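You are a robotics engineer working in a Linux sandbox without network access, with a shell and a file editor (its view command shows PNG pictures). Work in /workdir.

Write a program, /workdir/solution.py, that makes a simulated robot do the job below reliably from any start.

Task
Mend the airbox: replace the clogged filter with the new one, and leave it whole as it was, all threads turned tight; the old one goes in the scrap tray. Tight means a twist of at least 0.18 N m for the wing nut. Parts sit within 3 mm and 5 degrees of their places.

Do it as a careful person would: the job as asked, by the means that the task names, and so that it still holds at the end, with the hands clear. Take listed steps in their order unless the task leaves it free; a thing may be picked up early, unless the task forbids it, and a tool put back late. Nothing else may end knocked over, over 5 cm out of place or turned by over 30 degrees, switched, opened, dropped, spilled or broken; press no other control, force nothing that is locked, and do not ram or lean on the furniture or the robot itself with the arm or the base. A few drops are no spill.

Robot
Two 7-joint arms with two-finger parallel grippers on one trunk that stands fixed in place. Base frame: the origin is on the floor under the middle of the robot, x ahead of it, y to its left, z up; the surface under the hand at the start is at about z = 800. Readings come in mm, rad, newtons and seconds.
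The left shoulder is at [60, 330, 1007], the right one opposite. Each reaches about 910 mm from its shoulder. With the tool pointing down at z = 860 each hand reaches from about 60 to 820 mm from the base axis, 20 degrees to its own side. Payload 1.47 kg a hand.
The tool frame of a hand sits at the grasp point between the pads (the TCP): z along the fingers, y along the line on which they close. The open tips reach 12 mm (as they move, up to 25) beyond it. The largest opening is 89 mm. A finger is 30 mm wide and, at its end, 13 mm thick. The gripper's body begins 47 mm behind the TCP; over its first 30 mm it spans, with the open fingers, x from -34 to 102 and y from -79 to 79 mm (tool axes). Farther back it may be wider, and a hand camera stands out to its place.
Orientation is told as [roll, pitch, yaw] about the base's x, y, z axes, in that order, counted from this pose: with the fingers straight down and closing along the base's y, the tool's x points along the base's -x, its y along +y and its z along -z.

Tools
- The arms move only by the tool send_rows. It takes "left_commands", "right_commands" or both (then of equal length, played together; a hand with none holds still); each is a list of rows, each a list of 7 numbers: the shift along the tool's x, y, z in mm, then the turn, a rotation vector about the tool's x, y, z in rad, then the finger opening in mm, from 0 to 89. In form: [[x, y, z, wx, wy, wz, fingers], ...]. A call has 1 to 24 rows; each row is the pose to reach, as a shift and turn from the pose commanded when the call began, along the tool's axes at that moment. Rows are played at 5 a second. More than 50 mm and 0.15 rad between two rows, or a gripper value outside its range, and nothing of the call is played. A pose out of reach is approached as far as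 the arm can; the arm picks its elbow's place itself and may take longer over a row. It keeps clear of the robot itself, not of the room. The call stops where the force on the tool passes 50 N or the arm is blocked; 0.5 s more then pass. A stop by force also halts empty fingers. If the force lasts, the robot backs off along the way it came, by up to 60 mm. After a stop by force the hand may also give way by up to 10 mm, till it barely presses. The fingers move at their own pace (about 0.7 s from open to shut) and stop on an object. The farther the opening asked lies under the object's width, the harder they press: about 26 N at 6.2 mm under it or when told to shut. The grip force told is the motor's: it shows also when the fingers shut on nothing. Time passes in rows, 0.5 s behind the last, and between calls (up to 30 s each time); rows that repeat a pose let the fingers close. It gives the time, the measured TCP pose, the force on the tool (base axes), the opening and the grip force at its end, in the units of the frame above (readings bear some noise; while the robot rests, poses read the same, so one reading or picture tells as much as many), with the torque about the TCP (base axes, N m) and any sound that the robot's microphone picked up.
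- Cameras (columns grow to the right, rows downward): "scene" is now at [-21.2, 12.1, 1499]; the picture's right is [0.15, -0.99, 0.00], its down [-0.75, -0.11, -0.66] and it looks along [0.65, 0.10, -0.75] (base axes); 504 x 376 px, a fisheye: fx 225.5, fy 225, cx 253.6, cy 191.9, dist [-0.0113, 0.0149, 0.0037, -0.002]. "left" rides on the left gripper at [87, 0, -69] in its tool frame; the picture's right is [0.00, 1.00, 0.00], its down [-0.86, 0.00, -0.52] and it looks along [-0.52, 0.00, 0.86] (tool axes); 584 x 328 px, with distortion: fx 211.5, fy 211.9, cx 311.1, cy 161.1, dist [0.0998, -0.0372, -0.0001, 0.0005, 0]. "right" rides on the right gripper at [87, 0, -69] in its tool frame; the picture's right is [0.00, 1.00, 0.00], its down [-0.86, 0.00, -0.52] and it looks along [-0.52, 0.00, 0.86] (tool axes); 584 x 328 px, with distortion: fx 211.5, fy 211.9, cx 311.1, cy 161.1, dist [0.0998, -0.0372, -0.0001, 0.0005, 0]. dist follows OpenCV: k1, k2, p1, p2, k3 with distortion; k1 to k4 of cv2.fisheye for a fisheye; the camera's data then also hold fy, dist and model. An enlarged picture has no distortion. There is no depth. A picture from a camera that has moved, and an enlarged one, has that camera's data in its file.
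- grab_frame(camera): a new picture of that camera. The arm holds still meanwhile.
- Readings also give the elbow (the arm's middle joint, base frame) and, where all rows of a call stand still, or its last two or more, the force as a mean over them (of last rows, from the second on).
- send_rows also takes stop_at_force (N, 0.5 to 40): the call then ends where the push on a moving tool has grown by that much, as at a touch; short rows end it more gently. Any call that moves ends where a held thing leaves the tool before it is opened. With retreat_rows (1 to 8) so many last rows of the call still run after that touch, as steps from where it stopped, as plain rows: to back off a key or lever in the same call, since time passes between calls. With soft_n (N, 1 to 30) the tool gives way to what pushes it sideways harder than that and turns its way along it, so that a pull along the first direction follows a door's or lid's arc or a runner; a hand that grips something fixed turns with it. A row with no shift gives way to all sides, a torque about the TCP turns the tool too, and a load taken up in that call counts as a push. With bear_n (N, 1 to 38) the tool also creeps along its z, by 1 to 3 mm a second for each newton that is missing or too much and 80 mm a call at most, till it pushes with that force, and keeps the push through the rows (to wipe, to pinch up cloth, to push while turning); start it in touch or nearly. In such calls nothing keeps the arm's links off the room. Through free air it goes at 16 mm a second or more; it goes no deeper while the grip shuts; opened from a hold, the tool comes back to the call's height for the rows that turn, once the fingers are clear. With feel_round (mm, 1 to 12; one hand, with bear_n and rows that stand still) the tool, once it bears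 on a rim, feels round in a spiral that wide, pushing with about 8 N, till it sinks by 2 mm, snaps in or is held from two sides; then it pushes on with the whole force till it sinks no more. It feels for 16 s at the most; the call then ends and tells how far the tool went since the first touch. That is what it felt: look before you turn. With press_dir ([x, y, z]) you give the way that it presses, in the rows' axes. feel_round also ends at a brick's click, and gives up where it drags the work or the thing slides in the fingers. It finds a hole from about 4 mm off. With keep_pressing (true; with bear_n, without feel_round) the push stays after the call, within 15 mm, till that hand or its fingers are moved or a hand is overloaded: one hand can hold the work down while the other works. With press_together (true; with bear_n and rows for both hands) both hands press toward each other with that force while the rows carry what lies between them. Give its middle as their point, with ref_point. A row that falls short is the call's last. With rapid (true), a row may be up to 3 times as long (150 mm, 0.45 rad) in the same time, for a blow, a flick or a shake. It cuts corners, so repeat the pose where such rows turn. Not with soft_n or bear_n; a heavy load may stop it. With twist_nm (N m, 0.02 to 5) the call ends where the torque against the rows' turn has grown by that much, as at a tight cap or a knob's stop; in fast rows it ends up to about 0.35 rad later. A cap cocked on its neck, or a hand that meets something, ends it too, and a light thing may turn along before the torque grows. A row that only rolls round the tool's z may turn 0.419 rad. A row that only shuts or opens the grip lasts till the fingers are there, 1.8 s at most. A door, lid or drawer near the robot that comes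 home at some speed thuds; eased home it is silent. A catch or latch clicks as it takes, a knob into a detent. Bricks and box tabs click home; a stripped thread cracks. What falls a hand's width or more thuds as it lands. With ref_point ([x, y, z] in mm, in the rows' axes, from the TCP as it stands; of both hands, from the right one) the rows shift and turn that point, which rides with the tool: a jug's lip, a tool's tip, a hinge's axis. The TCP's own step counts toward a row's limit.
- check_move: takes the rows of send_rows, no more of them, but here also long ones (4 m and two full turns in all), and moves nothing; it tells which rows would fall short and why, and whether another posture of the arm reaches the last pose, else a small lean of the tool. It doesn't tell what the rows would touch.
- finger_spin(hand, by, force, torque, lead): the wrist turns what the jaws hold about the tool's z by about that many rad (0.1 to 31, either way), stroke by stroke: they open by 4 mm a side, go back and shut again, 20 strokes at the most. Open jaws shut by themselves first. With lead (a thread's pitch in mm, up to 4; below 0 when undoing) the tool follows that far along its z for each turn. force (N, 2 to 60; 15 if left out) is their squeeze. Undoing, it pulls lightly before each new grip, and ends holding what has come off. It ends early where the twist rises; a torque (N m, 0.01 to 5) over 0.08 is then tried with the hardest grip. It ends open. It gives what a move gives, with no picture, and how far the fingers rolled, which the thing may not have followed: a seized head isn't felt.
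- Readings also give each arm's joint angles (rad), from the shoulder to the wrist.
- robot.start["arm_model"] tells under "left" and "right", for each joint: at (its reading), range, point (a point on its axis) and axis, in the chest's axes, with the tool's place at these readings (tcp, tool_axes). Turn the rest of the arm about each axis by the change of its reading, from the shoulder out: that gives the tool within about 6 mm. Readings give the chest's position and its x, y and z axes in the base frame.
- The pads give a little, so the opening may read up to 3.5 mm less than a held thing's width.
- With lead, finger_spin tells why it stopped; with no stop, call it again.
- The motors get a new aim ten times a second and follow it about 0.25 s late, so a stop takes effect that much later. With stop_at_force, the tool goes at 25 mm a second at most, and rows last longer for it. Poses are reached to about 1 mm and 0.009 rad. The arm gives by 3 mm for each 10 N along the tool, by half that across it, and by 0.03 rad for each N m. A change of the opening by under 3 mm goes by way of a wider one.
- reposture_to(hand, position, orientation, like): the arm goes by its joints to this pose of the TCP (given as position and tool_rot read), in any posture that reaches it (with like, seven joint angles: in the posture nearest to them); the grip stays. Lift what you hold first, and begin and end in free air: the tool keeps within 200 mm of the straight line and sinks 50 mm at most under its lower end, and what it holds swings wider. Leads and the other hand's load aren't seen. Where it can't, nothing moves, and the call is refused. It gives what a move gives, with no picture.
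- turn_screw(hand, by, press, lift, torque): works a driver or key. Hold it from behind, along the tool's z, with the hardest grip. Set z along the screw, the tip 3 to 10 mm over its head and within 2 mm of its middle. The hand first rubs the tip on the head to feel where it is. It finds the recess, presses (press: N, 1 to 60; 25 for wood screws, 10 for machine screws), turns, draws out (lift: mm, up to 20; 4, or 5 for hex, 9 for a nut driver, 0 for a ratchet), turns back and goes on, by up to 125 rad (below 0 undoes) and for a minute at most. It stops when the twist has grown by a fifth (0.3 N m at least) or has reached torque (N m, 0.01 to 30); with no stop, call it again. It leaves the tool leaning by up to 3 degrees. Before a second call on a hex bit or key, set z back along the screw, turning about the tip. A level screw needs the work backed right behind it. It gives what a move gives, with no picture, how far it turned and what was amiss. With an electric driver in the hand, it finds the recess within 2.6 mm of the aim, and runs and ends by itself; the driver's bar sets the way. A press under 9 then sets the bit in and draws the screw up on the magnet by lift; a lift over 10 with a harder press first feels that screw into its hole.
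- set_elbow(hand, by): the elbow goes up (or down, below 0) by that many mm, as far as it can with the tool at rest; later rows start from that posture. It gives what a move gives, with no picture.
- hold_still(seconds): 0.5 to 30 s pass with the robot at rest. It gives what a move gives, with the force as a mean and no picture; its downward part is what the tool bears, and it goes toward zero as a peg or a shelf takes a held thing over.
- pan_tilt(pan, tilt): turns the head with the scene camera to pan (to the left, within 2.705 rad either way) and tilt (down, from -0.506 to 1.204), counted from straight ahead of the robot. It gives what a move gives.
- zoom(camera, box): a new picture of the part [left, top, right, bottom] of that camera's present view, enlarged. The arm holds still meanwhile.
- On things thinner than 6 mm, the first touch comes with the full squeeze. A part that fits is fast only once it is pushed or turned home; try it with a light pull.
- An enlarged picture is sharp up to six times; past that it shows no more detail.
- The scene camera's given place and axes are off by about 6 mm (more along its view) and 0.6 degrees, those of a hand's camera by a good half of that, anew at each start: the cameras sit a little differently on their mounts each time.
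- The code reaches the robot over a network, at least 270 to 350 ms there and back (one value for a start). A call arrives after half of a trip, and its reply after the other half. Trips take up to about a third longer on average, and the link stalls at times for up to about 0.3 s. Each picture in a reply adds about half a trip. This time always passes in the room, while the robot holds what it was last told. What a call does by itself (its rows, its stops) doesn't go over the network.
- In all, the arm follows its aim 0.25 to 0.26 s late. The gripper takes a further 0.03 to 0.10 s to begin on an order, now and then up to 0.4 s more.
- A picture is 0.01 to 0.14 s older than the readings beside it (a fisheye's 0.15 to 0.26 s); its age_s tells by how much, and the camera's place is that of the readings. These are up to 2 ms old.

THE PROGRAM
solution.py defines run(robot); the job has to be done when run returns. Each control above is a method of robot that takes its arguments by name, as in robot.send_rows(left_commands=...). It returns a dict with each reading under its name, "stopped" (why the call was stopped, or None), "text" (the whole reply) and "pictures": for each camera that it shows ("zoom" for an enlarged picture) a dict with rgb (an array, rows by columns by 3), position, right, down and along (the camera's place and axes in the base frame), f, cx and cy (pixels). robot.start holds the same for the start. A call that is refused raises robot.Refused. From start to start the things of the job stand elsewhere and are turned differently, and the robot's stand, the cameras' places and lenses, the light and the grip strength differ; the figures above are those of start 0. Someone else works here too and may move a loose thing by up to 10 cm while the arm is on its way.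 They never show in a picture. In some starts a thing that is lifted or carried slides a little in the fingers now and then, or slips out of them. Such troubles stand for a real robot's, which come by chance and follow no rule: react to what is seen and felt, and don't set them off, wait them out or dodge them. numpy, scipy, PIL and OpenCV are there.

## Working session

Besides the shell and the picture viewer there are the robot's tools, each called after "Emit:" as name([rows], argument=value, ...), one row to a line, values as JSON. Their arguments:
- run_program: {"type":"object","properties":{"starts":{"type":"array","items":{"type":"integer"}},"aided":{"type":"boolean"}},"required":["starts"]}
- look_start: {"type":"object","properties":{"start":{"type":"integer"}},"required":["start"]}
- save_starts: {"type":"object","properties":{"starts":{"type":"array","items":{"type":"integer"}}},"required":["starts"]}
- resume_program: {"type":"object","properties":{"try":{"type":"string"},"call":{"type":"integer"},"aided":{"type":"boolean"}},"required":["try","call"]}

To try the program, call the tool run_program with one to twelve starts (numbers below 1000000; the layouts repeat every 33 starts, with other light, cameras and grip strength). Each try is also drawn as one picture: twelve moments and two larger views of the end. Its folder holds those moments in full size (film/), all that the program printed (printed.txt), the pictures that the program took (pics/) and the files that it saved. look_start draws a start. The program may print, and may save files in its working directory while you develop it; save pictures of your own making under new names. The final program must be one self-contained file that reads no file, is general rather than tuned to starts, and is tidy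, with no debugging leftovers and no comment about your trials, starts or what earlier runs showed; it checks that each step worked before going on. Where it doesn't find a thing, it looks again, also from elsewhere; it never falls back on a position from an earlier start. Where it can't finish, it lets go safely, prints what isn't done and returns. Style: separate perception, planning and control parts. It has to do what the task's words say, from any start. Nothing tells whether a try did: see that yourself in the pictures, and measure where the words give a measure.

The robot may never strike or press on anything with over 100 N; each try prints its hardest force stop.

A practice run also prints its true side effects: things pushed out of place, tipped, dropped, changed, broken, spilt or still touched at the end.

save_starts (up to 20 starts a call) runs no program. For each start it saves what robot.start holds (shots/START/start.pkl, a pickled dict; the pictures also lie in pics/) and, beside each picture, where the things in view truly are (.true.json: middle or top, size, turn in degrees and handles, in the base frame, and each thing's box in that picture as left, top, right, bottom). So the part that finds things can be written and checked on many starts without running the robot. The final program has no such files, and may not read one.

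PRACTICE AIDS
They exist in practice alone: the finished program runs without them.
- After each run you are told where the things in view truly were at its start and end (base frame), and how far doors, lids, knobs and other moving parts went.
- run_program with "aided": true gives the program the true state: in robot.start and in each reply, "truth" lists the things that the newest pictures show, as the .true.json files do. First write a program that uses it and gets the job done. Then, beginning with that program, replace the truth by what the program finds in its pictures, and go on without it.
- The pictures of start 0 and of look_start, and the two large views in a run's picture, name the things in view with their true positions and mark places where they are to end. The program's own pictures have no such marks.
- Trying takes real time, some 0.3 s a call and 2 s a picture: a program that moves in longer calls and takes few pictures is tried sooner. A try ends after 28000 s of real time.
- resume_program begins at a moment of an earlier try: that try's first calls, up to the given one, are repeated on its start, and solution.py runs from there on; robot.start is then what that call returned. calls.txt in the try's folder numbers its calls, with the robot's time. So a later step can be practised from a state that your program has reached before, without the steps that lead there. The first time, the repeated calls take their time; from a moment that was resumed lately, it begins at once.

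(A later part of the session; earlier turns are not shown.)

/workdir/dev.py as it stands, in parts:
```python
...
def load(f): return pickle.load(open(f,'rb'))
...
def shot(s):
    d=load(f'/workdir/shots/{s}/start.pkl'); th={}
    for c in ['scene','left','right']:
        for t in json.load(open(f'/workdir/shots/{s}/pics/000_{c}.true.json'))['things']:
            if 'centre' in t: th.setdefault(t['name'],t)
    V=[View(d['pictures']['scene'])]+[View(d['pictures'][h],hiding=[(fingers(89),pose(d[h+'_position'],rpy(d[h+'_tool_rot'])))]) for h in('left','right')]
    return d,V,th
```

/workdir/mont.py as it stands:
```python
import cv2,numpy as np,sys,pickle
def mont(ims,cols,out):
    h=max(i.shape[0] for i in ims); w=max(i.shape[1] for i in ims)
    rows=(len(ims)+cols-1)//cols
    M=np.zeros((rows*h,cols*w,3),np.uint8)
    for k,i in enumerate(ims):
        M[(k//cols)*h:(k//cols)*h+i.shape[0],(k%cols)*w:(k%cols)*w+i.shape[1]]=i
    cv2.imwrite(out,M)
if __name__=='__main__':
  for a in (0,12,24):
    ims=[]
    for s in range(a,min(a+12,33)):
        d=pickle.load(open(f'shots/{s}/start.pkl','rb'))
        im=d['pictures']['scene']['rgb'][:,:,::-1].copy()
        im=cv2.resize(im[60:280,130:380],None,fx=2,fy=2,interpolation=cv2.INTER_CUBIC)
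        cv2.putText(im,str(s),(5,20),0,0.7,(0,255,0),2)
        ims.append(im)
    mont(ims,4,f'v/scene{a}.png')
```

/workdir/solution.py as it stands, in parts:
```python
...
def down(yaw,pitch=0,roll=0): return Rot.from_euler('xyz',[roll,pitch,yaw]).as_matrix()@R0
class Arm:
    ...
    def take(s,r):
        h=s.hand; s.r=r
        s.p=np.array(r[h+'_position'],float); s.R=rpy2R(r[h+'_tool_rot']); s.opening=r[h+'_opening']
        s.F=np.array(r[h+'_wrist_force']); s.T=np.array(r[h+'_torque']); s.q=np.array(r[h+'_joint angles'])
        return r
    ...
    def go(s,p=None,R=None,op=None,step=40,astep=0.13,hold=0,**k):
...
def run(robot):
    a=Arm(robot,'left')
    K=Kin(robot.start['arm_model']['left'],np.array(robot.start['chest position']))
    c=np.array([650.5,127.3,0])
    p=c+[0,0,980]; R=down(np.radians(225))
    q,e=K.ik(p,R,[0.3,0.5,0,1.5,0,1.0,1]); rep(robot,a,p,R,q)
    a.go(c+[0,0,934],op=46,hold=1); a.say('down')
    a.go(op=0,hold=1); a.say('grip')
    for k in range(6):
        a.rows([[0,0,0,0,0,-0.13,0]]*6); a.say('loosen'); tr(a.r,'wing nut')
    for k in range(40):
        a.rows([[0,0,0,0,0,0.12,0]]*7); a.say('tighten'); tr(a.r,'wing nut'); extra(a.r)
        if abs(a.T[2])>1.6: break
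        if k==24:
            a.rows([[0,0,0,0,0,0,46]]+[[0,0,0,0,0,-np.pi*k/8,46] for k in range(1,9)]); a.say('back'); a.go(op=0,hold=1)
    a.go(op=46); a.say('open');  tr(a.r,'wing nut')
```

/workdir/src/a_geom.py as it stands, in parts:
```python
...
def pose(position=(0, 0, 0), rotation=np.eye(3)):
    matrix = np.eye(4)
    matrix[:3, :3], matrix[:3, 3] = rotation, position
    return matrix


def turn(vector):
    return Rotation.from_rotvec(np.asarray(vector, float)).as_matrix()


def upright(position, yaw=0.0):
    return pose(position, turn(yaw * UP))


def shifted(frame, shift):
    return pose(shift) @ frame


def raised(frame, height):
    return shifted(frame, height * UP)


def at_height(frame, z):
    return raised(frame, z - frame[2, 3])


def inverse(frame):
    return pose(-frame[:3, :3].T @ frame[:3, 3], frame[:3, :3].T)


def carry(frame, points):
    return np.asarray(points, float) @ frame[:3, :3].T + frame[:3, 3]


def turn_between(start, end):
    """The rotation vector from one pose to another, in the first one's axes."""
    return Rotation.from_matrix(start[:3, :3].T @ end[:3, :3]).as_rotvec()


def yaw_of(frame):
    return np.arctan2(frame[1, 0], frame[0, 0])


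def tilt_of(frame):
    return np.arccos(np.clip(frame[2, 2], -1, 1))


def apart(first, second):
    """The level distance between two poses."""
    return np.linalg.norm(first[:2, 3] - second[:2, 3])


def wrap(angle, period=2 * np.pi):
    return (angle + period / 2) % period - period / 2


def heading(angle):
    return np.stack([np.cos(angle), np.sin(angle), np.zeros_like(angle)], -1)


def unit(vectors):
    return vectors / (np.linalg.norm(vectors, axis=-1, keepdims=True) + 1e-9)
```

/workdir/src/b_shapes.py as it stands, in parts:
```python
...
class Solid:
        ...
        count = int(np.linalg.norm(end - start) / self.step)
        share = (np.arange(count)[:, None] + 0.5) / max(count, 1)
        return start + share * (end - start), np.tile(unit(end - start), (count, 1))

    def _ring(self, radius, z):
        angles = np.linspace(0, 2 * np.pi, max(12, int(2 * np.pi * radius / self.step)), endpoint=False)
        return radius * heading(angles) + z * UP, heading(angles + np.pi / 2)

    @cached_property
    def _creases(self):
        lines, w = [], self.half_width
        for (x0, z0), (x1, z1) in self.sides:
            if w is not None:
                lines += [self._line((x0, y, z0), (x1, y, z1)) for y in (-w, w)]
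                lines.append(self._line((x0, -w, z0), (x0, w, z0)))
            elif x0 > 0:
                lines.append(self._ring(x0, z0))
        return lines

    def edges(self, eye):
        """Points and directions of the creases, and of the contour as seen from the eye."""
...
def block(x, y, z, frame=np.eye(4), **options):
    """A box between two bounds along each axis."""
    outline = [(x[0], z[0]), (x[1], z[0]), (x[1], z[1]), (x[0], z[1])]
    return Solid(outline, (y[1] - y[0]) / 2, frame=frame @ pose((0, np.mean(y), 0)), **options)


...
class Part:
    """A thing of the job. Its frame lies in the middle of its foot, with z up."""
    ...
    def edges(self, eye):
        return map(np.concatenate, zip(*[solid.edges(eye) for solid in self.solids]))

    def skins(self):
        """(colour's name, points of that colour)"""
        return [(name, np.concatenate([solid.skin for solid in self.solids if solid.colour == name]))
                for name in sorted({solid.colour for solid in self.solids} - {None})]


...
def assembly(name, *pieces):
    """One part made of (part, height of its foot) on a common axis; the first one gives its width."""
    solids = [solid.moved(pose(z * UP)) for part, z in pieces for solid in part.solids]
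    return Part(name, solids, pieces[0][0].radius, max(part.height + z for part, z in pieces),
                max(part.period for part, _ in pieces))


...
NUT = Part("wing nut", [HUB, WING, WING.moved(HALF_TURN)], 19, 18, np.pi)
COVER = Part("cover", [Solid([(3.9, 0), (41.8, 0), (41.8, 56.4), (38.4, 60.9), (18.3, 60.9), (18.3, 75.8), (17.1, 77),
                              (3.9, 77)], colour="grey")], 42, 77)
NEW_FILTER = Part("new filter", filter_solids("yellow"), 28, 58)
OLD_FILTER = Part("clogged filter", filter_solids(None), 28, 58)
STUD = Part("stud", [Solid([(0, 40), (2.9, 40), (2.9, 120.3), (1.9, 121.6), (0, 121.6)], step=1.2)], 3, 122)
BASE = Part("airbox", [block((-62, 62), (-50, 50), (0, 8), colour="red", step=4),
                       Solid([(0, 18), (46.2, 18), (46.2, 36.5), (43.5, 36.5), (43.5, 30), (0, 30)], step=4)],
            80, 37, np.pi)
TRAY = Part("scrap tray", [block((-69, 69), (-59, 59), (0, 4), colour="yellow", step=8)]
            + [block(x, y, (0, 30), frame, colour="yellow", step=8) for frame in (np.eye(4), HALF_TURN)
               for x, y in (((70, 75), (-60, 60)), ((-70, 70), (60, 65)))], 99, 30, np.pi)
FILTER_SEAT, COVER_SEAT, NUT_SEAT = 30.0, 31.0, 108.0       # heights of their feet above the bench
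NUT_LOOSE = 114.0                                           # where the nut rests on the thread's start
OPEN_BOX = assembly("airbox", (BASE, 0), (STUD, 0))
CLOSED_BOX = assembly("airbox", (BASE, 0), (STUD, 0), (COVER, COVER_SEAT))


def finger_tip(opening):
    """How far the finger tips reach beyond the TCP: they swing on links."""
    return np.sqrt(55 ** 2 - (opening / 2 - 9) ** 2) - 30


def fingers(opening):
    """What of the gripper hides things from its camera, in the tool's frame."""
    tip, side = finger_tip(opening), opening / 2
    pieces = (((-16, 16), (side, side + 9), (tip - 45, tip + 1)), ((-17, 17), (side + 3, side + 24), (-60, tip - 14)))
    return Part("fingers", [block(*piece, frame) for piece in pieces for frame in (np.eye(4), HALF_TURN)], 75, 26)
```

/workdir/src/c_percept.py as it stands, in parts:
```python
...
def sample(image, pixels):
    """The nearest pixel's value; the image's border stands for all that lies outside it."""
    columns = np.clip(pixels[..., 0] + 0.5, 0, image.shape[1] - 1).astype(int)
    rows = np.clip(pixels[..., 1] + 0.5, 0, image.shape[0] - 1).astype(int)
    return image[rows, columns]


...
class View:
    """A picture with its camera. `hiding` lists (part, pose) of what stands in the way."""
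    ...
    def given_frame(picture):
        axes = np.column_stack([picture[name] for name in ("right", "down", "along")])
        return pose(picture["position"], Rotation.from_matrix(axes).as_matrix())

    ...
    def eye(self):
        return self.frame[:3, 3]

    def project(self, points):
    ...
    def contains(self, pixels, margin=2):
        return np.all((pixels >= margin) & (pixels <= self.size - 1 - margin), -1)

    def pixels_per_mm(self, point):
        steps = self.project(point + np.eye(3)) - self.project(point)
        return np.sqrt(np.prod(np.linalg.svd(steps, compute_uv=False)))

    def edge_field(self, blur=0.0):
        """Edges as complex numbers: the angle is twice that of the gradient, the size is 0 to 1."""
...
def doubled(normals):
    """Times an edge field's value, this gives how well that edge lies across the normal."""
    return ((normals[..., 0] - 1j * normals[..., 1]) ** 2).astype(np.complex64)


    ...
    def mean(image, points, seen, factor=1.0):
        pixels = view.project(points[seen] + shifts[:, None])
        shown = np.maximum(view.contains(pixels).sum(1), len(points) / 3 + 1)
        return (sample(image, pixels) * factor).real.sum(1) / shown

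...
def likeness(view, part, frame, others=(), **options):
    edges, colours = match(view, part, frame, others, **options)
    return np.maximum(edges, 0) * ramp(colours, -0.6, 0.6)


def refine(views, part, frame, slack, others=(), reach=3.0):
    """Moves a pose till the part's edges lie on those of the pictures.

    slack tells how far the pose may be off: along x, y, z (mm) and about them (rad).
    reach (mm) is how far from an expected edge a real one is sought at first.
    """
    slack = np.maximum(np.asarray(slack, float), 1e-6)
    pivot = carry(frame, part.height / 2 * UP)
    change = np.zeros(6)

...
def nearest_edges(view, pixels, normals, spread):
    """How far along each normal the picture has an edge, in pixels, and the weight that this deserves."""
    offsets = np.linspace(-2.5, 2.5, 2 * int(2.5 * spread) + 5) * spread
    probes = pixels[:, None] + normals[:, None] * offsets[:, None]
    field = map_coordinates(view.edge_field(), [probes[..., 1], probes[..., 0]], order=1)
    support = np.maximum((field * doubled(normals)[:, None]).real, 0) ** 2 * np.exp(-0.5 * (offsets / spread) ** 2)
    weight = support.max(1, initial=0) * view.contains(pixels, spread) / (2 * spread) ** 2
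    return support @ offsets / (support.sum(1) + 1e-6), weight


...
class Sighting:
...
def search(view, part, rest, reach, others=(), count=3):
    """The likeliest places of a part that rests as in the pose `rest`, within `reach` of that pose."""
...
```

```bash
cd /workdir/src && python3 - <<'EOF'
s=open('b_shapes.py').read()
s=s.replace('''    def skins(self):''','''    @cached_property
    def cloud(self):
        return np.concatenate([next(self.edges(UP))] + [solid.skin for solid in self.solids])

    def skins(self):''')
s=s.replace('''CLOSED_BOX = assembly("airbox", (BASE, 0), (STUD, 0), (COVER, COVER_SEAT))
''','''CLOSED_BOX = assembly("airbox", (BASE, 0), (STUD, 0), (COVER, COVER_SEAT))
BOX_FITTINGS = Part("inlet and bolts", [block((-12, 12), (-74, 74), (0, 32)), block((-60, 60), (-48, 48), (0, 15))],
                    80, 32)
''')
open('b_shapes.py','w').write(s)
s=open('c_percept.py').read()
s=s.replace("/ (2 * spread) ** 2","/ (5 * spread) ** 2")
s+='''def agreed(sightings, tolerance=45.0):
    """Of sightings from several cameras, the one that the others back best; its score is their sum."""
    backed = [Sighting(one.frame, one.score + sum(other.score for other in sightings
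                                                  if apart(one.frame, other.frame) < tolerance))
              for one in sightings]
    return max(backed, key=lambda sighting: sighting.score, default=None)


def search_in_hand(view, part, held):
    """The pose of a held part in the tool's frame. It may have slid along the pads, or swung between them."""
    pad = np.array([0, 0, 18.0])
    shifts = np.stack(np.meshgrid(np.arange(-12, 12.1), [0], np.arange(-6, 24.1)), -1).reshape(-1, 3)
    blur = 0.5 * view.pixels_per_mm(pad)
    spins = np.arange(-0.3, 0.31, 0.15) if part.period else [0]
    starts = []
    for swing, spin in itertools.product(np.arange(-0.5, 0.51, 0.1), spins):
        frame = pose(pad, turn((0, swing, 0))) @ shifted(held, -pad) @ upright((0, 0, 0), spin)
        scores = likeness(view, part, frame, shifts=shifts, blur=blur, most=150)
        starts.append(Sighting(shifted(frame, shifts[scores.argmax()]), scores.max()))
    starts = [held] + [start.frame for start in sorted(starts, key=lambda start: -start.score)[:3]]
    frames = [refine([view], part, start, (4, 0.5, 4, 0.01, 0.15, 0.2 * bool(part.period)), reach=1.5)
              for start in starts]
    return max((Sighting(frame, likeness(view, part, frame)[0]) for frame in frames), key=lambda one: one.score)


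def bench_edges(views, centre):
    """Long straight edges in the bench's plane, as (outward direction, distance from the centre)."""
    angles, distances = np.radians(np.arange(0, 360, 1.5)), np.arange(85, 330, 3.0)
    outward, along = heading(angles), heading(angles + np.pi / 2)[:, None, None]
    points = centre + outward[:, None, None] * distances[:, None, None] + along * np.arange(-155, 160, 10.0)[:, None]
    strength = 0
    for view in views:
        pixels = view.project(points)
        normals = unit((view.project(points + along) - pixels)[..., ::-1] * [1, -1])
        response = (sample(view.edge_field(1.0), pixels) * doubled(normals)).real
        stretches = np.sort(response.reshape(len(angles), len(distances), 4, -1).mean(-1), -1)
        strength = np.maximum(strength, stretches[..., :3].mean(-1))
    peaks = (strength > 0.65) & (strength == maximum_filter(strength, (13, 5), mode=("wrap", "nearest")))
    return [(outward[row], distances[column]) for row, column in zip(*np.nonzero(peaks))]


def clutter(views, point, radius):
    """How busy the bench looks round a point, from 0 to 1, in the view that shows it calmest."""
    disc = point + (np.linspace(0.2, 1, 5)[:, None, None] * radius * heading(np.arange(0, 6.2, 0.3))).reshape(-1, 3)
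    levels = [abs(sample(view.edge_field(1.0), view.project(disc))).mean()
              for view in views if view.contains(view.project(disc)).all()]
    return min(levels, default=1.0)


def calibrate(mount, tools, seen, box, bench):
    """The camera's true mount and the airbox's true pose.

    tools are the tool's poses from which the airbox was seen, and seen its poses in the camera's frame.
    """
    def unpack(values):
        return mount @ pose(values[:3], turn(values[3:6])), upright(box[:3, 3] + values[6:9], yaw_of(box) + values[9])

    def misses(values):
        camera, airbox = unpack(values)
        terms = [values[:3] / 4, values[3:6] / 0.007, [(airbox[2, 3] - bench) / 0.4]]
        for tool, relative in zip(tools, seen):
            estimate = tool @ camera @ relative
            terms.append((carry(estimate, 95 * UP) - carry(airbox, 95 * UP)) / 0.7)
            terms.append(turn_between(airbox, estimate) / 0.007)
        return np.concatenate(terms)

    rough = least_squares(misses, np.zeros(10), x_scale="jac", loss="soft_l1")
    fit = least_squares(misses, rough.x, x_scale="jac", loss="cauchy", f_scale=2.5)
    return unpack(fit.x)


'''
open('c_percept.py','w').write(s)
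EOF
cat > d_plan.py <<'EOF'
# ================================================================ planning

@dataclass
class Grip:
    width: float        # of the part between the pads
    opening: float      # of the fingers as they come
    floor: float        # how far above the part's foot the finger tips end
    most_tilt: float    # of the tool against the part's axis


FILTER_GRIP = Grip(56, 82, 33, 1.05)
GRIPS = {NUT: Grip(15, 42, 2, 0.36), COVER: Grip(36.6, 62, 63, 0.9), NEW_FILTER: FILTER_GRIP, OLD_FILTER: FILTER_GRIP}
TRAVEL_HEIGHT = 90.0    # above the bench: over every loose thing, wherever it has got to
MOST_STRETCH = 0.978    # of the arm's full length
MOST_WIND = 2.65        # of the wrist, either way


def tool_rotation(spin, tilt=0.0):
    """Fingers down, turned about the vertical; a positive tilt lifts the camera's side."""
    return turn(spin * UP) @ turn((0, tilt, 0)) @ FINGERS_DOWN


def spin_and_lean(tool):
    """Splits a tool's turn into one about the vertical and a level rotation vector that follows it."""
    whole = Rotation.from_matrix(tool[:3, :3] @ FINGERS_DOWN)
    spin = 2 * np.arctan2(*whole.as_quat()[2:])
    return spin, (whole * Rotation.from_rotvec(-spin * UP)).as_rotvec()


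def grasp(part, spin=0.0, tilt=0.0):
    """The tool's pose in the part's frame."""
    grip, rotation = GRIPS[part], tool_rotation(spin, tilt)
    tip = finger_tip(grip.width)
    on_axis = (np.clip(-30 * tilt, -6, 6), 0, tip - min(10, (part.height - grip.floor) / 2))
    tool = pose(-rotation @ on_axis, rotation)
    return raised(tool, grip.floor - carry(tool, [(-15, 0, tip), (15, 0, tip)])[:, 2].min())


def hand_cloud(opening):
    """Points on the outside of the gripper and its camera, in the tool's frame."""
    tip, side = finger_tip(opening), opening / 2
    grids = [((-15, -7, 0, 7, 15), (side, side + 6, side + 12), (tip, tip - 20)),
             ((-16, -8, 0, 8, 16), (side + 18, side + 25), (tip - 16, -30)),
             (np.linspace(-34, 102, 15), np.linspace(0, 79, 9), (-47,)),
             (np.linspace(-48, 118, 9), np.linspace(0, 79, 5), (-77, -130))]
    half = np.array([point for grid in grids for point in itertools.product(*grid)])
    return np.concatenate([half, half * (1, -1, 1)])


class Reach:
    """What an arm can reach, worked out from the robot's own model of it."""

    def __init__(self, model, chest):
        points, axes = np.array(model["point"]), np.array(model["axis"])
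        wrist = np.array(model["tool_axes"]) @ (points[5] - model["tcp"])
        self.shoulder = points[0] + chest
        self.behind, self.aside = -wrist[2], np.hypot(*wrist[:2])
        self.length = np.linalg.norm(points[3] - points[0]) + np.linalg.norm(points[5] - points[3])
        self.first_sense, self.last_sense = np.sign(axes[0, 2]), -np.sign(axes[6] @ model["tool_axes"][2])

    def bearing(self, point):
        return np.arctan2(*(point - self.shoulder)[1::-1])

    def stretch(self, tool):
        """The wrist's distance from the shoulder as a share of the arm's length."""
        line = tool[:3, 3] - self.behind * tool[:3, 2] - self.shoulder
        along = line @ tool[:3, 2]
        return np.hypot(along, np.sqrt(line @ line - along ** 2) - self.aside) / self.length

    def wind(self, tool):
        """The wrist's turn from its middle, where the camera is on the far side."""
        return wrap(spin_and_lean(tool)[0] - self.bearing(tool[:3, 3]) - np.pi)

    def spin_for(self, point, wind):
        return self.bearing(point) + np.pi + wind

    def allows(self, tool):
        return 0.3 < self.stretch(tool) < MOST_STRETCH and abs(self.wind(tool)) < MOST_WIND

    def posture(self, tool):
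        """Rough joint angles with the arm in one upright plane and the elbow up."""
        stretch = self.stretch(tool)
        return [self.first_sense * self.bearing(tool[:3, 3]), 1.8 * stretch - 1.15, 0.0, 2.4 * stretch - 0.5, 0.0,
                1.2, self.last_sense * self.wind(tool)]

    def looking_at(self, point, distance, wind=0.0, tilt=0.0):
        """A pose with the fingers aimed at a point, leaning outward as far as the arm needs."""
        across = heading(self.bearing(point) - np.pi / 2)
        for lean in np.arange(tilt, 1.1, 0.08):
            rotation = turn(lean * across) @ tool_rotation(self.spin_for(point, wind))
            tool = pose(point - distance * rotation[:, 2], rotation)
            if self.allows(tool):
                return tool
        return None

    def between(self, start, end, count):
        """Poses on the straight line, with the wrist turning the way that stays within its range."""
        leans = [spin_and_lean(tool)[1] for tool in (start, end)]
        spins = [self.spin_for(tool[:3, 3], self.wind(tool)) for tool in (start, end)]
        return [pose(start[:3, 3] + share * (end[:3, 3] - start[:3, 3]),
                     turn(leans[0] + share * (leans[1] - leans[0])) @ tool_rotation(np.interp(share, (0, 1), spins)))
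                for share in np.linspace(0, 1, count)]


class Skyline:
    """A map of the heights of what stands on the bench."""

    CELL, HALF = 2.0, 520.0

    def __init__(self, centre, things):
        self.bench, self.corner = centre[2], centre[:2] - self.HALF
        size = int(2 * self.HALF / self.CELL)
        self._grown = {0: np.zeros((size, size), np.float32)}
        for part, frame in things:
            points = carry(frame, part.cloud)
            cells = np.clip((points[:, :2] - self.corner) / self.CELL + 0.5, 1, size - 2).astype(int)
            np.maximum.at(self._grown[0], (cells[:, 1], cells[:, 0]), points[:, 2] - self.bench)

    def headroom(self, points, gap):
        """How far the points are above everything that stands within `gap` of them."""
        if gap not in self._grown:
            width = 2 * int(gap / self.CELL) + 1
            self._grown[gap] = cv2.dilate(self._grown[0], cv2.getStructuringElement(cv2.MORPH_ELLIPSE, (width, width)))
        tops = self.bench + sample(self._grown[gap], (points[:, :2] - self.corner) / self.CELL)
        return np.min(points[:, 2] - tops)


@dataclass
class Place:
    frame: np.ndarray
    cost: float = 0.0


class Planner:
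    """Chooses grasps, places and routes for one arm, among the things as last seen."""

    def __init__(self, reach, bench):
        self.reach, self.bench = reach, bench

    def skyline(self, without=None):
        things = self.bench.things(without) + [(BOX_FITTINGS, self.bench.box)]
        return Skyline(self.bench.box[:3, 3], things)

    def route(self, start, end, cloud, skyline):
        """Up, over everything on the way, to above the end."""
        count = 2 + int(max(apart(start, end) / 12, abs(self.reach.wind(end) - self.reach.wind(start)) / 0.12))
        line = self.reach.between(start, end, count)
        heights = []
        for tool in line:
            points = carry(tool, cloud)
            lift = max(17 - skyline.headroom(points, 14), skyline.bench + TRAVEL_HEIGHT - points[:, 2].min(), 0)
            heights.append(tool[2, 3] + lift)
        heights = np.minimum(np.maximum.accumulate(heights), np.maximum.accumulate(heights[::-1])[::-1])
        return [at_height(tool, z) for tool, z in zip(line, heights)]

    def hand_cost(self, tool, cloud, skyline):
        """How awkward a pose of the hand is; infinite where it won't do."""
        points = carry(tool, cloud)
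        stretch = self.reach.stretch(raised(tool, max(0, skyline.bench + TRAVEL_HEIGHT - points[:, 2].min())))
        if stretch > MOST_STRETCH or skyline.headroom(points, 4) < 0 or not self.reach.allows(tool):
            return np.inf
        low = points[points[:, 2] < skyline.bench + 170]
        straying = np.linalg.norm(low[:, :2] - self.bench.box[:2, 3], axis=1).max(initial=0)
        return (40 * (skyline.headroom(points, 10) < 0) + 15 * (skyline.headroom(points, 22) < 0)
                + 0.6 * max(0, straying - 250) + 500 * max(0, stretch - 0.94) + 4 * abs(self.reach.wind(tool)))

    def grasps(self, part, frame, skyline):
        """(cost, tool's pose in the part's frame), the best first."""
        grip = GRIPS[part]
        spins = (0, np.pi) if part.period else np.radians(np.arange(0, 360, 15))
        options, cloud = [], hand_cloud(grip.opening)
        for spin, tilt in itertools.product(spins, np.radians(np.arange(-50, 61, 10))):
            if abs(tilt) <= grip.most_tilt:
                hold = grasp(part, spin, tilt)
                tool = frame @ hold
                if abs(tool[2, 1]) < 0.3 and tool[2, 2] < -0.4:
                    cost = 50 * abs(tilt) / grip.most_tilt + 10 * (tilt < 0) + 100 * abs(tool[2, 1])
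                    options.append((cost + self.hand_cost(tool, cloud, skyline), hold))
        return sorted((option for option in options if option[0] < np.inf), key=lambda option: option[0])

    def placings(self, part, hold, places, skyline):
        """(cost, the part's pose) for each place and turn at which it can be let go with this hold."""
        cloud = hand_cloud(GRIPS[part].opening)
        turn_cost = 300 if part is COVER else 8
        for place, angle in itertools.product(places, np.radians(np.arange(-150, 181, 30))):
            frame = place.frame @ upright((0, 0, 0), angle)
            cost = place.cost + turn_cost * abs(angle) + self.hand_cost(frame @ hold, cloud, skyline)
            if cost < np.inf:
                yield cost, frame

    def carry_route(self, part, start, hold, frame, skyline):
        """The tool's route with the part in hand, or None where it leaves the arm's reach."""
        cloud = np.concatenate([hand_cloud(GRIPS[part].width), carry(inverse(hold), part.cloud[::2])])
        route = self.route(start, frame @ hold, cloud, skyline)
        return route if all(self.reach.stretch(tool) < MOST_STRETCH + 0.008 for tool in route) else None

    def choose_grasp(self, part, frame, places):
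        """The hold that suits both taking the part and putting it down."""
        skyline = self.skyline(without=part)
        best_cost, best = np.inf, None
        for grasp_cost, hold in self.grasps(part, frame, skyline)[:60]:
            if grasp_cost >= best_cost:
                break
            for cost, goal in sorted(self.placings(part, hold, places, skyline), key=lambda option: option[0])[:3]:
                if grasp_cost + cost < best_cost and self.carry_route(part, frame @ hold, hold, goal, skyline):
                    best_cost, best = grasp_cost + cost, hold
        return best

    def choose_place(self, part, tool, hold, places):
        """The part's pose at the best of the places, and the route to above it."""
        skyline = self.skyline(without=part)
        for _, goal in sorted(self.placings(part, hold, places, skyline), key=lambda option: option[0]):
            route = self.carry_route(part, tool, hold, goal, skyline)
            if route:
                return goal, route
        return None, None

    def free_spots(self, part, yaw):
        """Bare places on the bench near the airbox, spread round it."""
        bench, skyline, spots = self.bench, self.skyline(without=part), []
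        for distance, angle in itertools.product(np.arange(95, 200, 10), np.radians(np.arange(0, 360, 10))):
            offset = distance * heading(angle)
            frame = upright(bench.box[:3, 3] + offset, yaw)
            points = raised(frame, 1)[:3, 3] + part.cloud * (1, 1, 0)
            rim = min((reach - offset @ outward for outward, reach in bench.edges), default=999) - part.radius
            if rim < 30 or skyline.headroom(points, 14) < 0 or any(apart(frame, bad) < 50 for bad in bench.bad_spots):
                continue
            crowding = sum(max(0, other.radius + part.radius + 70 - apart(frame, place))
                           for other, place in bench.places.items()
                           if other is not part and other is not TRAY and apart(place, bench.box) > 20)
            cost = (0.5 * distance + 0.8 * max(0, 90 - rim) + 1.2 * crowding + 25 * (skyline.headroom(points, 30) < 0)
                    + 100 * clutter(bench.views, frame[:3, 3], part.radius + 15))
            above = pose(frame[:3, 3] + (TRAVEL_HEIGHT + part.height) * UP, FINGERS_DOWN)
            spots.append(Place(frame, cost + 400 * max(0, self.reach.stretch(above) - 0.94)))
        chosen = []
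        for spot in sorted(spots, key=lambda spot: spot.cost):
            if all(apart(spot.frame, other.frame) > 35 for other in chosen):
                chosen.append(spot)
        return chosen[:8]


EOF
cat > e_control.py <<'EOF'
# ================================================================ control

BENCH_HEIGHT = 800.0
PITCH = 1.0             # of the stud's thread
TIGHT = 0.38            # N m: twice what the job asks, for the wrist's reading is noisy
SURE = 0.36             # the likeness from which a part counts as seen


class Trouble(Exception):
    """The job can't go on."""


class Astray(Trouble):
    """A part isn't where it was expected: look for it and try again."""


class Bench:
    """What is known of the bench and the things on it."""

    def __init__(self):
        self.box = None
        self.places = {}
        self.edges, self.views, self.bad_spots = [], [], []

    def things(self, without=None):
        return [(OPEN_BOX, self.box)] + [(part, frame) for part, frame in self.places.items() if part is not without]

    def seat(self, height, yaw=0.0):
        return upright(self.box[:3, 3] + height * UP, yaw)

    def on_stud(self, frame):
        return np.linalg.norm(carry(inverse(frame), self.box[:3, 3] + 90 * UP)[:2]) < 14


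class Arm:
    """One arm with its gripper and camera. It keeps track of the pose that it last asked for."""

    def __init__(self, robot, side):
        self.robot, self.side = robot, side
        self.reach = Reach(robot.start["arm_model"][side], np.array(robot.start["chest position"]))
        self.read(robot.start)
        self.aim, self.grip = self.measured, min(self.opening, 89.0)
        self.picture = robot.start["pictures"][side]
        self.mount = inverse(self.measured) @ View.given_frame(self.picture)

    def read(self, reply):
        rotation = Rotation.from_euler("xyz", reply[f"{self.side}_tool_rot"]).as_matrix() @ FINGERS_DOWN
        self.measured = pose(reply[f"{self.side}_position"], rotation)
        self.opening, self.joints = reply[f"{self.side}_opening"], reply[f"{self.side}_joint angles"]
        self.force, self.torque = (np.array(reply[f"{self.side}_{name}"]) for name in ("wrist_force", "torque"))

    def send(self, rows, **options):
        """Plays rows; tells whether they were played to the end."""
        rows = [[float(value) for value in row] for row in rows]
        reply = self.robot.send_rows(**{f"{self.side}_commands": rows}, **options)
        self.read(reply)
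        self.grip = rows[-1][6]
        self.aim = self.aim @ pose(rows[-1][:3], turn(rows[-1][3:6]))
        whole = not reply["stopped"] and "out of reach" not in reply["text"]
        if not whole or "bear_n" in options:
            self.aim = self.measured
        return whole

    def follow(self, goals, pace=36.0, grip=None, **options):
        """Moves through poses on straight lines, by `pace` mm a row at most; tells whether it got there."""
        grip = self.grip if grip is None else grip
        corners = [self.aim, *goals]
        legs = list(zip(corners, corners[1:]))
        lengths = [max(np.linalg.norm(end[:3, 3] - start[:3, 3]) / pace,
                       np.linalg.norm(turn_between(start, end)) / 0.125, 1e-6) for start, end in legs]
        marks = np.concatenate([[0], np.cumsum(lengths)])
        stations = []
        for mark in np.linspace(0, marks[-1], int(np.ceil(marks[-1])) + 1)[1:]:
            index = min(np.searchsorted(marks, mark), len(legs)) - 1
            (start, end), share = legs[index], (mark - marks[index]) / lengths[index]
            stations.append(pose(start[:3, 3] + share * (end[:3, 3] - start[:3, 3]),
                                 start[:3, :3] @ turn(share * turn_between(start, end))))
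        for first in range(0, len(stations), 24):
            rows = [[*carry(inverse(self.aim), station[:3, 3]), *turn_between(self.aim, station), grip]
                    for station in stations[first:first + 24]]
            if not self.send(rows, **options):
                return False
        return True

    def set_grip(self, opening):
        self.send([[0, 0, 0, 0, 0, 0, opening]] * 2)

    def reposture(self, tool, like):
        angles = Rotation.from_matrix(tool[:3, :3] @ FINGERS_DOWN).as_euler("xyz")
        reply = self.robot.reposture_to(hand=self.side, position=tool[:3, 3].tolist(), orientation=angles.tolist(),
                                        like=[float(angle) for angle in like])
        self.read(reply)
        self.aim = self.measured if reply["stopped"] else tool

    def settle(self, tool):
        """A small move to an exact pose. It also rids the tracked pose of what stops have left in it."""
        try:
            self.reposture(tool, self.joints)
        except self.robot.Refused:
            self.follow([tool])

    def unfold_at(self, point, wind):
        """Goes by the joints to a pose high above the bench, in a posture that leaves every joint room."""
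        tool = pose(point, tool_rotation(self.reach.spin_for(point, wind)))
        self.reposture(tool, self.reach.posture(tool))

    def stand_aside(self):
        point = self.reach.shoulder + (250, 200 * np.sign(self.reach.shoulder[1]), 190)
        self.unfold_at(point, np.clip(self.reach.wind(self.aim), -2, 2))

    def view_of(self, picture, tool):
        return View(picture, tool @ self.mount, [(fingers(self.opening), tool)])

    def overview(self):
        return self.view_of(self.robot.grab_frame(camera=self.side)["pictures"][self.side], self.aim)

    def close_up(self, point, radius):
        """An enlarged picture of the ball round a point."""
        wide = self.view_of(self.picture, self.aim)
        half = np.clip(1.1 * radius * wide.pixels_per_mm(point), 40, (wide.size - 2) / 2)
        middle = np.clip(wide.project(point), half, wide.size - 1 - half)
        box = [int(value) for value in (*(middle - half), *(middle + half))]
        return self.view_of(self.robot.zoom(camera=self.side, box=box)["pictures"]["zoom"], self.aim)


class Lookout:
    """Finds things with the cameras, moving the head and the working arm to see them."""

    def __init__(self, robot, bench):
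        self.robot, self.bench = robot, bench

    def first_views(self, arms):
        """Sets of views of the bench: those of the start, then the head's with the arms out of the way."""
        yield [View(self.robot.start["pictures"]["scene"])] + [arm.view_of(arm.picture, arm.aim) for arm in arms]
        for arm in arms:
            arm.stand_aside()
        for pan in (0.2, -0.5, 0.9):
            self.robot.pan_tilt(pan=pan, tilt=0.85)
            yield [View(self.robot.grab_frame(camera="scene")["pictures"]["scene"])] + [arm.overview() for arm in arms]

    def find_all(self, arms):
        """The rough places of the airbox, the new filter and the tray."""
        bench = self.bench
        for views in self.first_views(arms):
            if bench.box is None:
                bench.box = self.best_of(views, CLOSED_BOX, upright((550, 100, BENCH_HEIGHT)), 480)
            for part in (NEW_FILTER, TRAY):
                if bench.box is not None and part not in bench.places:
                    frame = self.best_of(views, part, bench.seat(0), 360)
                    if frame is not None:
                        bench.places[part] = frame
            if len(bench.places) == 2:
                return
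        raise Trouble("can't see the airbox, the new filter and the tray")

    @staticmethod
    def best_of(views, part, rest, reach):
        sighting = agreed([one for view in views for one in search(view, part, rest, reach) if one.score > 0.28])
        return sighting.frame if sighting and sighting.score > 2 * SURE else None

    def measure(self, arm, part, guess, reach=12.0, slack=(5, 5, 1, 0.004, 0.004)):
        """Looks closely at a part near a pose. Gives its pose, or None where it isn't there."""
        others = self.bench.things(without=part)
        view = arm.close_up(carry(guess, part.height / 2 * UP), np.hypot(part.radius, part.height / 2) + reach)
        slack = (*slack, 0.2 * bool(part.period))
        starts = [guess] + [one.frame for one in search(view, part, guess, reach, others, count=2)]
        frames = [refine([view], part, start, slack, others, reach=2.0) for start in starts]
        scores = [likeness(view, part, frame, others)[0] for frame in frames]
        return frames[int(np.argmax(scores))] if max(scores) > SURE else None

    @staticmethod
    def in_hand(arm, part, hold):
        """The hold as it is now, or None where the part doesn't show between the fingers."""
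        view = arm.close_up(carry(arm.aim @ inverse(hold), part.height / 2 * UP), part.radius + part.height / 4 + 14)
        sighting = search_in_hand(arm.view_of(view.picture, np.eye(4)), part, inverse(hold))
        return inverse(sighting.frame) if sighting.score > 0.25 else None

    def rests(self, part, near):
        """The ways in which a part may stand or lie on the bench near a point."""
        point = np.array([*near[:2], self.bench.box[2, 3]])
        yield upright(point)
        if part in (NEW_FILTER, OLD_FILTER, COVER):
            yield pose(point + part.radius * UP, turn((0, np.pi / 2, 0)))

    def spot(self, arm, part, near, reach):
        """Seeks a part from where the hand is. Gives its pose, or None."""
        others = self.bench.things(without=part)
        view = arm.close_up(np.array([*near[:2], self.bench.box[2, 3] + 20]), reach + part.radius)
        twins = [frame for other, frame in others if part in GRIPS and GRIPS.get(other) is GRIPS[part]]
        for rest in self.rests(part, near):
            for sighting in search(view, part, rest, reach, others):
                if sighting.score > 0.22 and all(apart(sighting.frame, twin) > 30 for twin in twins):
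                    frame = self.measure(arm, part, sighting.frame, slack=(9, 9, 6, 0.05, 0.05))
                    if frame is not None:
                        return frame
        return None


class Mechanic:
    """Does the steps of the job with one arm, and checks each by sight and feel."""

    SEATS = {OLD_FILTER: FILTER_SEAT, NEW_FILTER: FILTER_SEAT, COVER: COVER_SEAT, NUT: NUT_LOOSE}
    FIRST_TOUCH = {NEW_FILTER: 42.0, COVER: 65.0, NUT: 122.0}   # the foot's height where it may meet something

    def __init__(self, robot):
        self.arms = [Arm(robot, side) for side in ("left", "right")]
        self.bench = Bench()
        self.lookout = Lookout(robot, self.bench)
        self.arm = self.planner = self.in_hand = None

    # ---- getting about

    def travel(self, tool, grip):
        """Takes the empty hand over everything to above a pose."""
        arm = self.arm
        route = self.planner.route(arm.aim, tool, hand_cloud(max(grip, arm.opening)), self.planner.skyline())
        if not (arm.follow(route[:1]) and arm.follow(route, grip=grip)):
            arm.unfold_at(np.array([*(arm.reach.shoulder + 420 * heading(arm.reach.bearing(tool[:3, 3])))[:2],
                                    self.bench.box[2, 3] + 290]), arm.reach.wind(tool))
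            if not arm.follow([raised(route[-1], 30), route[-1]], grip=grip):
                raise Trouble("the arm can't get to where it has to work")

    def look_from(self, point, distance, wind=0.0, tilt=0.0):
        tool = self.arm.reach.looking_at(point, distance, wind, tilt)
        if tool is not None:
            self.travel(tool, 89)
        return tool is not None

    def lower(self, tool, force=4.0, gently=10.0):
        """Goes down to a pose, slowly over its last part. Tells whether it met something first."""
        arm = self.arm
        if arm.aim[2, 3] > tool[2, 3] + gently + 1:
            if not arm.follow([raised(tool, gently)], pace=5, stop_at_force=force + 2):
                return True
        return not arm.follow([tool], pace=2, stop_at_force=force)

    # ---- finding things

    def get_ready(self):
        """Finds the things, chooses the arm, and learns where its camera and the stud truly are."""
        bench = self.bench
        self.lookout.find_all(self.arms)

        def strain(arm):
            distances = [np.linalg.norm((frame[:3, 3] - arm.reach.shoulder)[:2])
                         for frame in (bench.box, bench.places[NEW_FILTER], bench.places[TRAY])]
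            return max(np.array(distances) / (660, 830, 790))

        self.arm, idle = sorted(self.arms, key=strain)
        self.planner = Planner(self.arm.reach, bench)
        idle.stand_aside()
        reach = self.arm.reach
        start = reach.shoulder + 420 * heading(reach.bearing(bench.box[:3, 3]))
        self.arm.unfold_at(np.array([*start[:2], BENCH_HEIGHT + 320]), np.sign(reach.wind(self.arm.aim)) * 2.2)
        bench.places[COVER] = bench.seat(COVER_SEAT)
        self.survey()
        for part in (NEW_FILTER, TRAY):
            self.find(part)

    def survey(self):
        """Looks at the airbox from all round: that shows the camera's mount, the stud and the bench's edges."""
        arm, bench = self.arm, self.bench
        side = np.sign(arm.reach.wind(arm.aim))
        tools, seen, pictures = [], [], []
        for wind, distance, tilt in ((2.4, 130, 0), (2.4, 65, 0), (1.2, 65, 0), (0, 65, 0), (0, 90, 0.45),
                                     (0, 130, 0), (-1.2, 65, 0), (-2.4, 65, 0), (-2.4, 130, 0)):
            if not self.look_from(carry(bench.box, 110 * UP), distance, side * wind, tilt):
                continue
            if distance > 100:
                pictures.append((arm.overview().picture, arm.aim))
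            view = arm.close_up(carry(bench.box, 65 * UP), 75 if tools else 130)
            guess = bench.box
            if not tools:
                guess = next((one.frame for one in search(view, CLOSED_BOX, guess, 55)), guess)
                guess = guess @ upright((0, 0, 0), np.pi * round(wrap(yaw_of(bench.box) - yaw_of(guess)) / np.pi))
            frame = refine([view], CLOSED_BOX, guess, (8, 8, 8, 0.02, 0.02, 0.1), reach=4)
            if likeness(view, CLOSED_BOX, frame)[0] > SURE:
                tools.append(arm.aim)
                seen.append(inverse(view.frame) @ frame)
                mount, bench.box = calibrate(arm.mount, tools, seen, frame, BENCH_HEIGHT)
                bench.places[COVER] = bench.seat(COVER_SEAT)
        if len(tools) < 4:
            raise Trouble("can't make out the airbox from close by")
        arm.mount = mount
        bench.views = [arm.view_of(picture, tool) for picture, tool in pictures]
        bench.edges = bench_edges(bench.views, bench.box[:3, 3])
        bench.places[OLD_FILTER] = bench.seat(FILTER_SEAT)

    def find(self, part):
        """Looks for a part near where it was last known, then from other sides and farther round."""
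        bench, arm = self.bench, self.arm
        last = bench.places.pop(part)
        centre = np.array([*last[:2, 3], bench.box[2, 3]])
        around = [centre + 170 * heading(angle) for angle in np.radians(np.arange(0, 360, 60))]
        around = [point for point in around if np.linalg.norm(point - bench.box[:3, 3]) < 330]
        for index, (near, wind) in enumerate([(centre, None), (centre, 0), (centre, 1.9), (centre, -1.9)]
                                             + [(point, 0) for point in around]):
            if wind is not None and not self.look_from(near, 215, wind):
                continue
            frame = None
            if part in self.SEATS and np.linalg.norm(near - bench.box[:3, 3]) < 60:
                frame = self.lookout.measure(arm, part, bench.seat(self.SEATS[part]), slack=(3, 3, 6, 0.1, 0.1))
            if frame is None:
                frame = self.lookout.spot(arm, part, near, 125)
            if frame is not None:
                bench.places[part] = self.at_rest(frame)
                return
        raise Trouble(f"can't find the {part.name}")

    def at_rest(self, frame):
        """A measured pose, made exactly upright and put on the bench where it nearly is so."""
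        if tilt_of(frame) < 0.07:
            frame = upright(frame[:3, 3], yaw_of(frame))
            if abs(frame[2, 3] - self.bench.box[2, 3]) < 4.5:
                return at_height(frame, self.bench.box[2, 3])
        return frame

    def confirm(self, part, **options):
        """Measures a part where it should be."""
        guess = self.bench.places[part]
        frame = self.lookout.measure(self.arm, part, guess, **options)
        if frame is None:
            raise Astray(f"the {part.name} isn't where it was")
        if part.period:
            frame = frame @ upright((0, 0, 0), np.pi * round(wrap(yaw_of(guess) - yaw_of(frame)) / np.pi))
        self.bench.places[part] = frame
        return frame

    # ---- moving things

    def bring(self, part, places, arrived):
        """Takes a part to one of the places, again and again till it is seen to have arrived."""
        for _ in range(8):
            try:
                hold = self.take(part, places)
                self.put(part, hold, places)
                if arrived(self.confirm(part, slack=(5, 5, 4, 0.05, 0.05))):
                    return
            except Astray:
                self.in_hand = None
                self.find(part)
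                if arrived(self.bench.places[part]):
                    return
        raise Trouble(f"the {part.name} doesn't get to its place")

    def take(self, part, places):
        """Grips a part. Gives the hold: the tool's pose in the part's frame."""
        arm, grip = self.arm, GRIPS[part]
        for _ in range(4):
            planned = self.at_rest(self.bench.places[part])
            hold = self.planner.choose_grasp(part, planned, places(planned))
            if hold is None:
                raise Trouble(f"no way to take the {part.name} and put it where it belongs")
            self.travel(raised(planned @ hold, part.height - grip.floor + 12), grip.opening)
            arm.settle(arm.aim)
            frame = self.confirm(part)
            if apart(frame, planned) < 6 and np.linalg.norm(turn_between(frame, planned)) < 0.25:
                break
        else:
            raise Astray(f"the {part.name} doesn't stay put")
        tool = at_height(self.at_rest(frame), planned[2, 3]) @ hold
        arm.follow([at_height(tool, arm.aim[2, 3])])
        if self.lower(tool, force=5, gently=0):
            arm.follow([raised(arm.aim, 40)])
            raise Astray(f"the fingers met something on their way to the {part.name}")
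        frame = self.confirm(part, reach=6)
        if apart(frame @ hold, arm.aim) > 1.2:
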